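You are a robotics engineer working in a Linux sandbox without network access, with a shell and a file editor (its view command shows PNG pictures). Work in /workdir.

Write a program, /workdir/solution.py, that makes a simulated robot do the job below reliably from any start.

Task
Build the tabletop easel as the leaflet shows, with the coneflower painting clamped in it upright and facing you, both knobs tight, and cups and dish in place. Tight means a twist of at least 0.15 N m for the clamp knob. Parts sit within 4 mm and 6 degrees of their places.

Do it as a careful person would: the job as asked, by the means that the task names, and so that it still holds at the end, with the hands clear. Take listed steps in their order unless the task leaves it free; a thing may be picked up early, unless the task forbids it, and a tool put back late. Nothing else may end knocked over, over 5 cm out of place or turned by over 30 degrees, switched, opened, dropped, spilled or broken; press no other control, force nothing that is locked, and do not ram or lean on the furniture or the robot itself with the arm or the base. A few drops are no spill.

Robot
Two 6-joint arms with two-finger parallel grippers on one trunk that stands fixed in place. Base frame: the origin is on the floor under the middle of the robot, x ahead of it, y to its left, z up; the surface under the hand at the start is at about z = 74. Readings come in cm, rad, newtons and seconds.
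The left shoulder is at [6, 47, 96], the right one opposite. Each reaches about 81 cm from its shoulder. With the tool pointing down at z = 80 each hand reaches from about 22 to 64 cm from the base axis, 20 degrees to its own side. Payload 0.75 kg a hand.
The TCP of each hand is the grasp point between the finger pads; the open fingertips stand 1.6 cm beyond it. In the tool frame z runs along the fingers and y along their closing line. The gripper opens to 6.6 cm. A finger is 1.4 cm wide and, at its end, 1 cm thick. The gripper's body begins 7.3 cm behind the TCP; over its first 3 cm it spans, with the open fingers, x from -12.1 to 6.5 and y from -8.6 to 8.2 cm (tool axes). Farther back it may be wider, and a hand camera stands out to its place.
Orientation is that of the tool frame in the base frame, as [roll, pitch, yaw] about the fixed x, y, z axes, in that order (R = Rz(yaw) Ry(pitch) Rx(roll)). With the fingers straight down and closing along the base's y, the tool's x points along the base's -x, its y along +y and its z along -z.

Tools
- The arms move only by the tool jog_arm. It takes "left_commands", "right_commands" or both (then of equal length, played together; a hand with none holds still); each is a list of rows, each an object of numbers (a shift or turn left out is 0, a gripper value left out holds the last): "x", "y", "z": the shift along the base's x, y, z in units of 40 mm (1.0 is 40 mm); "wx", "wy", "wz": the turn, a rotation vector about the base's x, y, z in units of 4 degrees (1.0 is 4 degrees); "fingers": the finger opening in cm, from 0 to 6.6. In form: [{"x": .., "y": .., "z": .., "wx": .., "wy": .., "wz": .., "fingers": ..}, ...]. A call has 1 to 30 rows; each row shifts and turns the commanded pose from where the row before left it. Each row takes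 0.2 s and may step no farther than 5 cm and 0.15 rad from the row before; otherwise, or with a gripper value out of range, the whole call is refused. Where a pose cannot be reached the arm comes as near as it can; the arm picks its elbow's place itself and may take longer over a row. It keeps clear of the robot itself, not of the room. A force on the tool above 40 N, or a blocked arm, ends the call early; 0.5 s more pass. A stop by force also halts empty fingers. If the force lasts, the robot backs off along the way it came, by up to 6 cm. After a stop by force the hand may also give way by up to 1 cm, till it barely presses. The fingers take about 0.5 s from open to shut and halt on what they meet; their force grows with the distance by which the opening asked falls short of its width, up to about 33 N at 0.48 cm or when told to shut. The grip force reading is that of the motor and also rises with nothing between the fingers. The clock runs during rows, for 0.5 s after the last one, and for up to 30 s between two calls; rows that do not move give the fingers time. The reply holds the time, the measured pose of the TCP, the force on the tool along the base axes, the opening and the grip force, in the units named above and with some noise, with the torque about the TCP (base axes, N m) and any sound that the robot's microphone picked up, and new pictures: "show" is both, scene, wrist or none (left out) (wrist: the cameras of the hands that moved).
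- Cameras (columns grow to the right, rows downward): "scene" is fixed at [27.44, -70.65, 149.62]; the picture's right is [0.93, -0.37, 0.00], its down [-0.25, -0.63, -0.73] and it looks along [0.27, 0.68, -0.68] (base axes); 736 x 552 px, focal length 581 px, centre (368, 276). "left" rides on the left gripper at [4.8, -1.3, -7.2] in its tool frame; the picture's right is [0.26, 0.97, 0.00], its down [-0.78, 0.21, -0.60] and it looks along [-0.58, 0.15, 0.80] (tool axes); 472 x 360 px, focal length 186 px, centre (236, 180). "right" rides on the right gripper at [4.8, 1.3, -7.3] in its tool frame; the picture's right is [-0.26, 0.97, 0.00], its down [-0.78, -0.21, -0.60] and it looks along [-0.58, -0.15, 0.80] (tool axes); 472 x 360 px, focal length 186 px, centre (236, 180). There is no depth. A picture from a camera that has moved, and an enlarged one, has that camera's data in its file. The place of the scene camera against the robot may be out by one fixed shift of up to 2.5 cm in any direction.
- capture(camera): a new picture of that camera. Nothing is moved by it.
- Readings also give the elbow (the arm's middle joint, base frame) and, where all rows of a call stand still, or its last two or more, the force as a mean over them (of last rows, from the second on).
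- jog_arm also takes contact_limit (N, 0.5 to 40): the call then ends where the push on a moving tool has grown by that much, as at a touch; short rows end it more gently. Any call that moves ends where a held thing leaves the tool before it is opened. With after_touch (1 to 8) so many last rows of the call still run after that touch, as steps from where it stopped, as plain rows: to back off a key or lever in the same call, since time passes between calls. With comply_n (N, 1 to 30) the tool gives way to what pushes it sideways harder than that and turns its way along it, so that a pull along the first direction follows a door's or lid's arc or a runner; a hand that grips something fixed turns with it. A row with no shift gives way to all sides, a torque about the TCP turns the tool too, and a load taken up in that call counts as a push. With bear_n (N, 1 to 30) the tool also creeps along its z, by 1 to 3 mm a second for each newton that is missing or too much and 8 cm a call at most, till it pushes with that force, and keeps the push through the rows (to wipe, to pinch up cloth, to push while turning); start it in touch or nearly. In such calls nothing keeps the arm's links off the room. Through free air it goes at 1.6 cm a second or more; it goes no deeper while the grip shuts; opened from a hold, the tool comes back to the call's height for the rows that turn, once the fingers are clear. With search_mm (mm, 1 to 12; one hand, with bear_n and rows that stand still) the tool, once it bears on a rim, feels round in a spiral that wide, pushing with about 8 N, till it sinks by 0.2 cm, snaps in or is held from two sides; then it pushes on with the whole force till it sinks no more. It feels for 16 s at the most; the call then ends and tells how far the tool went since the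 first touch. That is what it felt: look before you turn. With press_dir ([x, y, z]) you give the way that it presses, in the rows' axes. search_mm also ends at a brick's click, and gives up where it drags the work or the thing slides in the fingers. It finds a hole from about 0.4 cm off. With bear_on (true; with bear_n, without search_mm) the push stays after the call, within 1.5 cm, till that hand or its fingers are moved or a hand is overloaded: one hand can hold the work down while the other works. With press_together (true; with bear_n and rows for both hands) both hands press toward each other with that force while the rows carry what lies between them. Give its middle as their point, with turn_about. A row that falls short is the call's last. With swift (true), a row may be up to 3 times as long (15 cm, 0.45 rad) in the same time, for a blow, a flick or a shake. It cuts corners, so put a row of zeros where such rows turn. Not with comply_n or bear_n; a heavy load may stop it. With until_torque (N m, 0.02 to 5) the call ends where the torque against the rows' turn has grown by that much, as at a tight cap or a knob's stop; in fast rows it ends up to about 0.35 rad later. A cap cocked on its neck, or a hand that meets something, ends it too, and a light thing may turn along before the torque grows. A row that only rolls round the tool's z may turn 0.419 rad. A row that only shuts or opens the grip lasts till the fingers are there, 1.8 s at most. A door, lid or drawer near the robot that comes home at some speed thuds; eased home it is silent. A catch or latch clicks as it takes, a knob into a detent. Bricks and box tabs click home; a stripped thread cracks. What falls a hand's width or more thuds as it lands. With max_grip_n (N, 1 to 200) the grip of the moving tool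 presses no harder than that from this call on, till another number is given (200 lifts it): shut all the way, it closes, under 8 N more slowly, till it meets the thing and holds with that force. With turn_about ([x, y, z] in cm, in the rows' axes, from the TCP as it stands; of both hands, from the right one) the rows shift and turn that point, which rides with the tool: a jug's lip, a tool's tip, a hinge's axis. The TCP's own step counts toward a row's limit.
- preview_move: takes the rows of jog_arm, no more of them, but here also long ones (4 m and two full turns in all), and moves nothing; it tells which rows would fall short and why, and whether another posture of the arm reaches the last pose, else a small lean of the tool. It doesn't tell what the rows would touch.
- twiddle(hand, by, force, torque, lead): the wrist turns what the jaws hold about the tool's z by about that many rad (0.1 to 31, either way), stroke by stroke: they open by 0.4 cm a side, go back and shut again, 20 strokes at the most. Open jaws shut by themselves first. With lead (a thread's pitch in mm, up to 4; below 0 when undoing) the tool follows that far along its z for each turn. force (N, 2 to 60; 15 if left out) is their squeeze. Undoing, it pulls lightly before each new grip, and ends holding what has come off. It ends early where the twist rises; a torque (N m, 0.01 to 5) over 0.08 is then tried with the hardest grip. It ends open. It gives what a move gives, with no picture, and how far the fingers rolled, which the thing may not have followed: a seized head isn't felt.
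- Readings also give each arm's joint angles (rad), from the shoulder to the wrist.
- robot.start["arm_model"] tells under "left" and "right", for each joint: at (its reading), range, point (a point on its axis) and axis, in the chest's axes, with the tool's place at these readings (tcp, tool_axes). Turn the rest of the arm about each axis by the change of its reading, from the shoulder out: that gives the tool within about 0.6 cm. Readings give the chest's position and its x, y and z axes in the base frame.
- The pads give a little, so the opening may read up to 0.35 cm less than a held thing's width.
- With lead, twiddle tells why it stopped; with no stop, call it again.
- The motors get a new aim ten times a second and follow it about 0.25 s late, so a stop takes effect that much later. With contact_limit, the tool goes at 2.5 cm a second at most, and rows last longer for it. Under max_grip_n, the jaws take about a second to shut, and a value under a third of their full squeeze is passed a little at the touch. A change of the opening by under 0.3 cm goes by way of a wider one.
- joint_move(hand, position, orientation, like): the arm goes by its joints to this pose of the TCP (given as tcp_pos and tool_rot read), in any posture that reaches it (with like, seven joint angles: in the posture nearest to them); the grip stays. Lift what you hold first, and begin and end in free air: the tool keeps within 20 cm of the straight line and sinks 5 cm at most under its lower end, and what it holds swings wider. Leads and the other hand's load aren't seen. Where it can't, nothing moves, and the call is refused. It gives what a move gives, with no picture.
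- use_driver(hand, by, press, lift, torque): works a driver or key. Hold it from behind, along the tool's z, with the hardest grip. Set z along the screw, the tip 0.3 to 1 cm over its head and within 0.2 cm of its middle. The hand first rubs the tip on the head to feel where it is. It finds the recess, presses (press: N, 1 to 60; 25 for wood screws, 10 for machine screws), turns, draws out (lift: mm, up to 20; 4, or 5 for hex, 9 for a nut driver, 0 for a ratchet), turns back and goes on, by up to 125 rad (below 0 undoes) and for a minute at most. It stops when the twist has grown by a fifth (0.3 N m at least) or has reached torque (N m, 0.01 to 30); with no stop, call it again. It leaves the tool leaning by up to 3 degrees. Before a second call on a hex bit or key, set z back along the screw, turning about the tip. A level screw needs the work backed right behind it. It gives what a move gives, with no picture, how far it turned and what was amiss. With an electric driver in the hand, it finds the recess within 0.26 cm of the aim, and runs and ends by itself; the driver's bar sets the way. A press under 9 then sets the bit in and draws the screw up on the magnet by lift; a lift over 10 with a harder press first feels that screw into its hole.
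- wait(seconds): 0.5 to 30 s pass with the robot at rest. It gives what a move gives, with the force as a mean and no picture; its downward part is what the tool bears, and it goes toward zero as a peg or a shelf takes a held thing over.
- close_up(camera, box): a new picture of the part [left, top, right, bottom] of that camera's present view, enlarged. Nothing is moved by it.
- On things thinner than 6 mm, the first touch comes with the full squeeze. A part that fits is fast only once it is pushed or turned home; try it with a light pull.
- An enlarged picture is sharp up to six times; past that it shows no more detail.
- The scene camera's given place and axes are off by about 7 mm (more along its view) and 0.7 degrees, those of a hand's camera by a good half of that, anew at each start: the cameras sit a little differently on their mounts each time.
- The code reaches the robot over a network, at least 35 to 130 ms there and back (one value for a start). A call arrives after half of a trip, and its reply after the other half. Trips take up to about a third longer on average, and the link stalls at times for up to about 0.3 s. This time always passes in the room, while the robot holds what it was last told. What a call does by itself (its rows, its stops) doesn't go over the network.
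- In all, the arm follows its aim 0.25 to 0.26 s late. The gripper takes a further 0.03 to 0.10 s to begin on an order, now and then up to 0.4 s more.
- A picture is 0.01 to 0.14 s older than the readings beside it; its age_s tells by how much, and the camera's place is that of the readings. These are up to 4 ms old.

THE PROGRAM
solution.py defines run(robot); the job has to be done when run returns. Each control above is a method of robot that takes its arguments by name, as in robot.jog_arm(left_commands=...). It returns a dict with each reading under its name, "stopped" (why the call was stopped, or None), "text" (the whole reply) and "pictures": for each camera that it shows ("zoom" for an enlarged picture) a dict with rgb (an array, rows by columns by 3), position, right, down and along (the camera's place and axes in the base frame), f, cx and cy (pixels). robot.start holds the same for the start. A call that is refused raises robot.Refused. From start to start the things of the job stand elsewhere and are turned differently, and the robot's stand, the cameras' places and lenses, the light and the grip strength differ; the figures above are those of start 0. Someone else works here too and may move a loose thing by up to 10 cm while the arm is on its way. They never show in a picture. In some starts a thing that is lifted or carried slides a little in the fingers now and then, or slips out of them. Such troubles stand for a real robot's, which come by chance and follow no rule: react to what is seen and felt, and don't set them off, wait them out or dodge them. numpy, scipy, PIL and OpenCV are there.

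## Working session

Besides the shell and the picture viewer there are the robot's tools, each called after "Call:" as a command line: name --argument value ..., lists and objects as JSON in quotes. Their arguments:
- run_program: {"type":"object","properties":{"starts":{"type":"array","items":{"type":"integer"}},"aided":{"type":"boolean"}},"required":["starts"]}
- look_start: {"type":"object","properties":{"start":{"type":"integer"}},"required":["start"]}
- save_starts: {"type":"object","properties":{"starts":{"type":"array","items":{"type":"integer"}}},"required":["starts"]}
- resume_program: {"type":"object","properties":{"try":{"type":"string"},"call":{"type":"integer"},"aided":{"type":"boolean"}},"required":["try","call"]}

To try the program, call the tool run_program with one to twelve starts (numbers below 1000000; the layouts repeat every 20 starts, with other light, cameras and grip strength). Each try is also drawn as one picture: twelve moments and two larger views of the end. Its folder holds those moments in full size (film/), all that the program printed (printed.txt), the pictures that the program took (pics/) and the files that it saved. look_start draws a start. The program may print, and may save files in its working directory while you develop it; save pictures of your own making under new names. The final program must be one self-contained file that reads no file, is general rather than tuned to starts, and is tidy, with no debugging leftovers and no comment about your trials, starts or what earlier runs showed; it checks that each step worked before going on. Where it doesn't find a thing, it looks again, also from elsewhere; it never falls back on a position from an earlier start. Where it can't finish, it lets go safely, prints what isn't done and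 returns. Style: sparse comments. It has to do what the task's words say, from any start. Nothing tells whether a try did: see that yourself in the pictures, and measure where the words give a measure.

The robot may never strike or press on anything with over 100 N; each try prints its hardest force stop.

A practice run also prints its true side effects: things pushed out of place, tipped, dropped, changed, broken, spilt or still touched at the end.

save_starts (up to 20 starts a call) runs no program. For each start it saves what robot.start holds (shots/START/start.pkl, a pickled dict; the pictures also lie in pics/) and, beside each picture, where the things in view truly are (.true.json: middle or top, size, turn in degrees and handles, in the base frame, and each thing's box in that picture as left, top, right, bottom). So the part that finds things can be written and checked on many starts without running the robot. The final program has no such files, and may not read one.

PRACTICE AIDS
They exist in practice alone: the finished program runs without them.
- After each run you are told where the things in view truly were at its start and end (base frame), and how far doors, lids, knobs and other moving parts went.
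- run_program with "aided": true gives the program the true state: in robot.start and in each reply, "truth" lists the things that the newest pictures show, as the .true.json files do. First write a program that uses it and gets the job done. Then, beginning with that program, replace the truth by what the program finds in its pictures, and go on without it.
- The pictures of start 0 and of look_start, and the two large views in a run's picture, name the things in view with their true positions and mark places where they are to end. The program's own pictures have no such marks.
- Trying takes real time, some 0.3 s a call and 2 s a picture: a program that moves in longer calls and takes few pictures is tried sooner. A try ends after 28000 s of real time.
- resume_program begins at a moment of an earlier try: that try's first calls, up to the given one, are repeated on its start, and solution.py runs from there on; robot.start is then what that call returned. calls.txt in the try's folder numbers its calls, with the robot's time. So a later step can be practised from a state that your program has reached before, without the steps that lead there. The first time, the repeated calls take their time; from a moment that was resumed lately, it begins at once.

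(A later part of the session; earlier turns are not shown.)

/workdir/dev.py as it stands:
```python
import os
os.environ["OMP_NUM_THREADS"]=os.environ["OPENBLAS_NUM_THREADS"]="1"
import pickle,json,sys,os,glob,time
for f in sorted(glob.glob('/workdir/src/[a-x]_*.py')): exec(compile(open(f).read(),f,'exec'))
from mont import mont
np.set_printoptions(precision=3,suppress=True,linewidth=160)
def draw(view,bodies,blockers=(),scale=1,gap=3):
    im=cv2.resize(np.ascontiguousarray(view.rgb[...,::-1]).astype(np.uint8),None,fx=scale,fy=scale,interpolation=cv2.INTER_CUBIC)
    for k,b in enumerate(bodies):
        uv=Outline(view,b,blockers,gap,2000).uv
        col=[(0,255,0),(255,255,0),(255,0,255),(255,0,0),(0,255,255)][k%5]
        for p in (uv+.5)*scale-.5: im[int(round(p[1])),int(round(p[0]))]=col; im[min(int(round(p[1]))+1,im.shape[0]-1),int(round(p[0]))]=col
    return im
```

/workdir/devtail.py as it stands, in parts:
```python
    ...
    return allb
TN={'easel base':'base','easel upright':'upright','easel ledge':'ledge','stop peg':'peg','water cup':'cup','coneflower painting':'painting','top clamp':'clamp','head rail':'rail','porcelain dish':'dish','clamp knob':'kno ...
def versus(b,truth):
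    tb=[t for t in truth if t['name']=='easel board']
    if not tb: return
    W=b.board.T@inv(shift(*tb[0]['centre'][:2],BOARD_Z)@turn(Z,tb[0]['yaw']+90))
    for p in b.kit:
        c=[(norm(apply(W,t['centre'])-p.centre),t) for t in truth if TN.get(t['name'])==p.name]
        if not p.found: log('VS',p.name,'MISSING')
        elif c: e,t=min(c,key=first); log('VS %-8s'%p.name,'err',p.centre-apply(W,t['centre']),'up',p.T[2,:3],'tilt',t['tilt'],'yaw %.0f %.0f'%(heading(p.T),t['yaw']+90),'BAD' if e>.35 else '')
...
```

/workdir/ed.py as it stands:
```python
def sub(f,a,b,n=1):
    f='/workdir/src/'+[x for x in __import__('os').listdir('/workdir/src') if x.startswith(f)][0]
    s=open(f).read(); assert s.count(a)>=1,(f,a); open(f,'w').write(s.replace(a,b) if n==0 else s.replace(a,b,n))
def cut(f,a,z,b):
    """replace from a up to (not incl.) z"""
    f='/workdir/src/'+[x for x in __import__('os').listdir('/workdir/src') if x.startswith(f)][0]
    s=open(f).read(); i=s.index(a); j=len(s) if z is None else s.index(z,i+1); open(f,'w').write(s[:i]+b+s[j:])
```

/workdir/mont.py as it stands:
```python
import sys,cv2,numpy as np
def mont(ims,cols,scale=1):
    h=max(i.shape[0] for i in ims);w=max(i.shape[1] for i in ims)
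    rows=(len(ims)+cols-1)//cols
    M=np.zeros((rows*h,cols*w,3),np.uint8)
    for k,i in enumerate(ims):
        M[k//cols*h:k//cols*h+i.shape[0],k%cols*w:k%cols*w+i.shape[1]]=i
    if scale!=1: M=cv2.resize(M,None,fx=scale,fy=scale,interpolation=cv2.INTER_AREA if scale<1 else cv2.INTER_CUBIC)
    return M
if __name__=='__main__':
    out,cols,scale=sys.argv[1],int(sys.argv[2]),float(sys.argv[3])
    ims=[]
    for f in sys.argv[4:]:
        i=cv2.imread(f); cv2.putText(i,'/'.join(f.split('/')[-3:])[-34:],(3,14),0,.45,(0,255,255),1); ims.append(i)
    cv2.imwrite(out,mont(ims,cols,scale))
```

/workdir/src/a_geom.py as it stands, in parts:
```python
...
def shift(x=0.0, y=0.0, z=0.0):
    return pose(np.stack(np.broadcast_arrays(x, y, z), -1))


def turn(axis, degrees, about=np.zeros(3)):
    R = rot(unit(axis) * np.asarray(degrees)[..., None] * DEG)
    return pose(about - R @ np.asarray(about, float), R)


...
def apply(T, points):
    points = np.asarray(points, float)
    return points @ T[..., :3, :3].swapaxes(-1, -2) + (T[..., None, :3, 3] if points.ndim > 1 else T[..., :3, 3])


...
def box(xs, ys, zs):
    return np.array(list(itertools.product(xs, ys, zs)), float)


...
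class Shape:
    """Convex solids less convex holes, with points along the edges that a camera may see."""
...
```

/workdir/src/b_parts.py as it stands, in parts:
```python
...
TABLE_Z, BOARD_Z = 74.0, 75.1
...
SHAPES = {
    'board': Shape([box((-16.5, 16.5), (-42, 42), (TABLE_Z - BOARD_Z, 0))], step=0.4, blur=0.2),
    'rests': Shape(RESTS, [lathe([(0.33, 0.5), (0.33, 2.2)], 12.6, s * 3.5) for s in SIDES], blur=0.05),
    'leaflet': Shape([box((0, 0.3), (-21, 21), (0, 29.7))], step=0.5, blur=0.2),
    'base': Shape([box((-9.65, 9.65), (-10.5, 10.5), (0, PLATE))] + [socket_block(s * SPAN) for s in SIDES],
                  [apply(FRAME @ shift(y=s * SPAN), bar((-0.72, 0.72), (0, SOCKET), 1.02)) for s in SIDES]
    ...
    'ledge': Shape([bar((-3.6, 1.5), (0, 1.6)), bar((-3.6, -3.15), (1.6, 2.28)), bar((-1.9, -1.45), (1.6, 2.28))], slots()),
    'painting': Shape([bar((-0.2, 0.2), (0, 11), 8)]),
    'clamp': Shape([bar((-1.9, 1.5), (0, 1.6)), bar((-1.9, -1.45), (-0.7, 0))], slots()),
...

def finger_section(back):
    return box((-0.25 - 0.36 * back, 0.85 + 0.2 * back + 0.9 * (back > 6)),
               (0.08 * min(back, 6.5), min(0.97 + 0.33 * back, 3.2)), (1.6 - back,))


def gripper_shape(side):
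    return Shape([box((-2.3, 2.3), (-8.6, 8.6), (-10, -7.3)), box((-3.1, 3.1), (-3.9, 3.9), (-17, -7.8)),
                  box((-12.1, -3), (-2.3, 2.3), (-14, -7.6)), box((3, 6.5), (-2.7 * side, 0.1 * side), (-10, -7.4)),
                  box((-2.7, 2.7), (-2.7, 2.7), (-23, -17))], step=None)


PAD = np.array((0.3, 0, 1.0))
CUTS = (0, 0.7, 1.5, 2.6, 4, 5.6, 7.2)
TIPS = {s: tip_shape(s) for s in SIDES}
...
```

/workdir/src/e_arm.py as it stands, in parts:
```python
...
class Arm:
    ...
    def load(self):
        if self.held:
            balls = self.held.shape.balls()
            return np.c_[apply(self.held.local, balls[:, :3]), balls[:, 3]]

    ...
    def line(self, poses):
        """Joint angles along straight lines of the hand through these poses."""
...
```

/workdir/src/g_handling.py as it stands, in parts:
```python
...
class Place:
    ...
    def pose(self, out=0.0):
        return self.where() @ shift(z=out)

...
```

View /workdir/v/a.png

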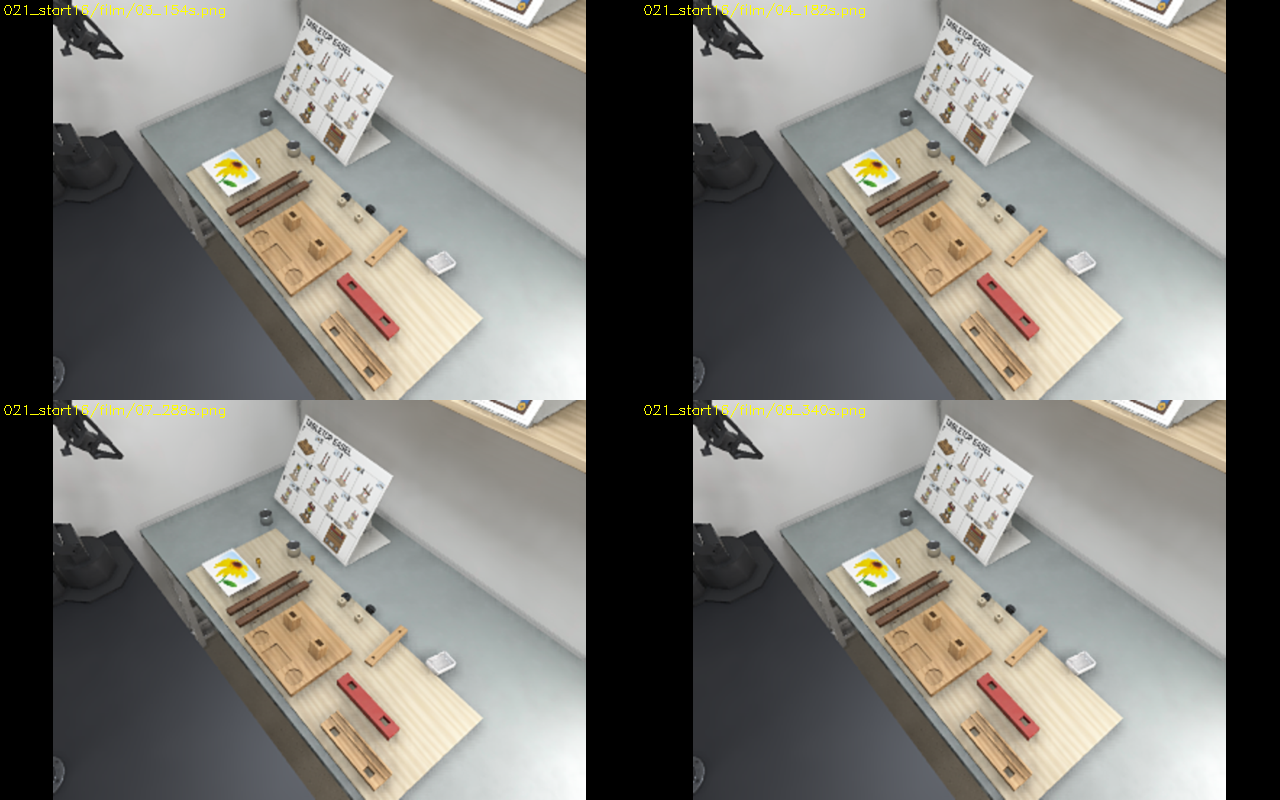

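```bash
cd /workdir; python - <<'EOF'
from ed import *
cut('b',"def finger_section","PAD = np","""def finger_section(back):
    return box((-max(0.7, 0.25 + 0.36 * back), 0.7 + 0.22 * back + 0.9 * (back > 6)),
               (0.08 * min(back, 6.5) * (back > 2), np.clip(0.1 + 0.47 * back, 1, 3.2)), (1.6 - back,))


def gripper_shape(side):
    return Shape([box((-2.3, 2.3), (-7, 7), (-10, -7.5)), box((-2, 2), (-8.3, 8.3), (-10.3, -9)),
                  box((-3.1, 3.1), (-3.9, 3.9), (-17, -7.8)), box((-12.1, -3), (-2.3, 2.3), (-14, -7.6)),
                  box((3, 6.5), (-2.7 * side, 0.1 * side), (-10, -7.4)), box((-2.7, 2.7), (-2.7, 2.7), (-23, -17))], step=None)


""")
sub('b',"PAD = np.array((0.3, 0, 1.0))\nCUTS = (0, 0.7, 1.5, 2.6, 4, 5.6, 7.2)","PAD = np.array((0, 0, 1.0))\nCUTS = (0, 0.9, 1.9, 2.9, 4, 5.6, 7.2)")
EOF
cat > t27.py <<'EOF'
from dev import *
ims=[]
for s in (1,8,14,17,18,19,10,11):
    tr={}
    for f in glob.glob(f'shots/{s}/pics/*.true.json'):
        d=json.load(open(f)); d=d if isinstance(d,list) else list(d.values())[0]
        for t in d: tr[(t['name'],tuple(t['centre']))]=t
    bd=[t for t in tr.values() if t['name']=='easel board'][0]; W=inv(shift(*bd['centre'][:2],BOARD_Z)@turn(Z,bd['yaw']+90))
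    im=np.full((560,330,3),255,np.uint8); px=lambda p:np.int32(np.stack([(np.array(p)[...,0]+23)*6,(62-np.array(p)[...,1])*6],-1))
    for sh in ('board','rests'):
        for so in SHAPES[sh].solids: cv2.polylines(im,[cv2.convexHull(px(so.corners))],True,(120,120,120))
    for t in tr.values():
        n={'easel base':'base','easel upright':'upright','easel ledge':'ledge','stop peg':'peg','water cup':'cup','coneflower painting':'painting','top clamp':'clamp','head rail':'rail','porcelain dish':'dish','clamp knob':'knob'}.get(t['name'])
        if not n: continue
        c=apply(W,t['centre']); half={'base':(9.65,10.5),'upright':(12.7,1),'ledge':(2.55,8.8),'painting':(5.5,8),'clamp':(1.7,8.8),'rail':(1.2,7.5),'dish':(2.2,3.3),'cup':(2,2),'knob':(1.3,1.3),'peg':(.7,.7)}[n]
        T=pose(c)@turn(Z,t['yaw']-bd['yaw']); cv2.polylines(im,[cv2.convexHull(px(apply(T,box((-half[0],half[0]),(-half[1],half[1]),(0,)))))],True,(0,0,255) if n=='painting' else (200,80,0))
        if n in('painting','base'): cv2.line(im,tuple(px(c).tolist()),tuple(px(apply(T,(5.5,0,0))).tolist()),(0,160,0),2); print(s,n,c.round(1),'yaw',t['yaw']-bd['yaw'],'tilt',t['tilt'],'board',bd['centre'][:2])
    cv2.putText(im,str(s),(3,16),0,.6,(0,0,0),2); ims.append(im)
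cv2.imwrite('v/a.png',mont(ims,4,1))
EOF
python t27.py
```

```text
Traceback (most recent call last):
  File "/workdir/t27.py", line 7, in <module>
    for t in d: tr[(t['name'],tuple(t['centre']))]=t
             ^
TypeError: 'float' object is not iterable
```

View /workdir/v/a.png

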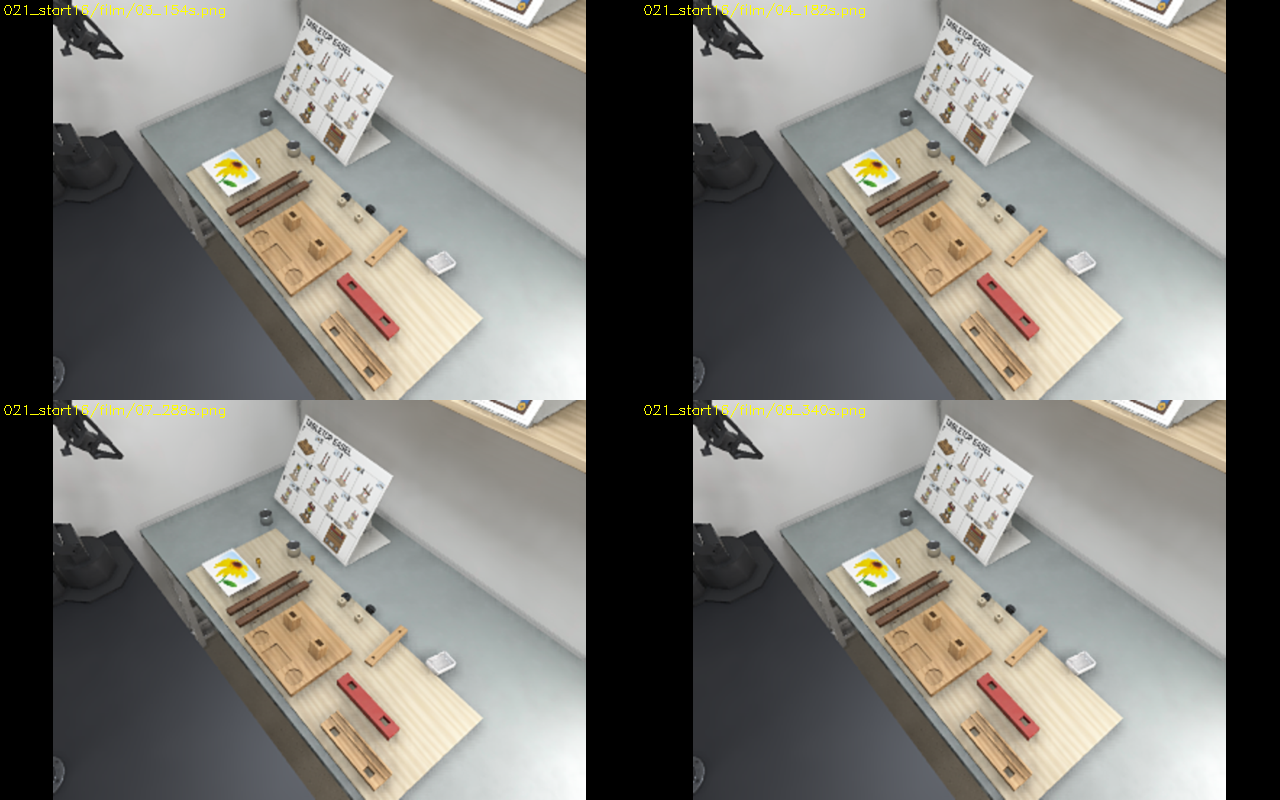

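```bash
cd /workdir && sed -i 's/else list(d.values())\[0\]/else [v for v in d.values() if isinstance(v,list)][0]/' t27.py && python t27.py && python - <<'EOF'
import cv2
im=cv2.imread('/workdir/v/a.png'); cv2.imwrite('/workdir/v/a.png',cv2.resize(im,None,fx=.8,fy=.8,interpolation=cv2.INTER_AREA))
EOF
```

```text
1 base [-5.7  0.   3.2] yaw 0.0 tilt 0 board [50.2, -6.7]
1 painting [10.4 29.3  0.2] yaw -72.0 tilt 0 board [50.2, -6.7]
8 base [-5.7  0.   3.2] yaw 0.0 tilt 0 board [45.5, -1.0]
8 painting [ 2.4 43.9  0. ] yaw 162.0 tilt 6 board [45.5, -1.0]
14 base [-5.6  0.   3.2] yaw 0.0 tilt 0 board [45.5, -1.0]
14 painting [ 5.1 43.1  0.1] yaw 185.0 tilt 7 board [45.5, -1.0]
17 base [-5.6  0.   3.2] yaw 0.0 tilt 0 board [44.5, 4.3]
17 painting [-0.7 42.8  0.1] yaw 49.0 tilt 6 board [44.5, 4.3]
18 base [-7.2 -0.8  3.2] yaw 100.0 tilt 0 board [45.5, 9.0]
18 painting [ 4.7 45.9 -0.1] yaw -7.0 tilt 5 board [45.5, 9.0]
19 base [-5.7  0.   3.2] yaw 0.0 tilt 0 board [45.5, 9.0]
19 painting [ 2.3 46.8 -0.3] yaw 93.0 tilt 6 board [45.5, 9.0]
10 base [-4.3 -1.   3.2] yaw 266.0 tilt 0 board [45.5, -1.0]
10 painting [-6.  32.7  1.6] yaw 0.0 tilt 0 board [45.5, -1.0]
11 base [-7.6 -2.3  3.2] yaw -86.0 tilt 0 board [45.5, -1.0]
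11 painting [-6.  32.7  1.6] yaw 0.0 tilt 0 board [45.5, -1.0]
```

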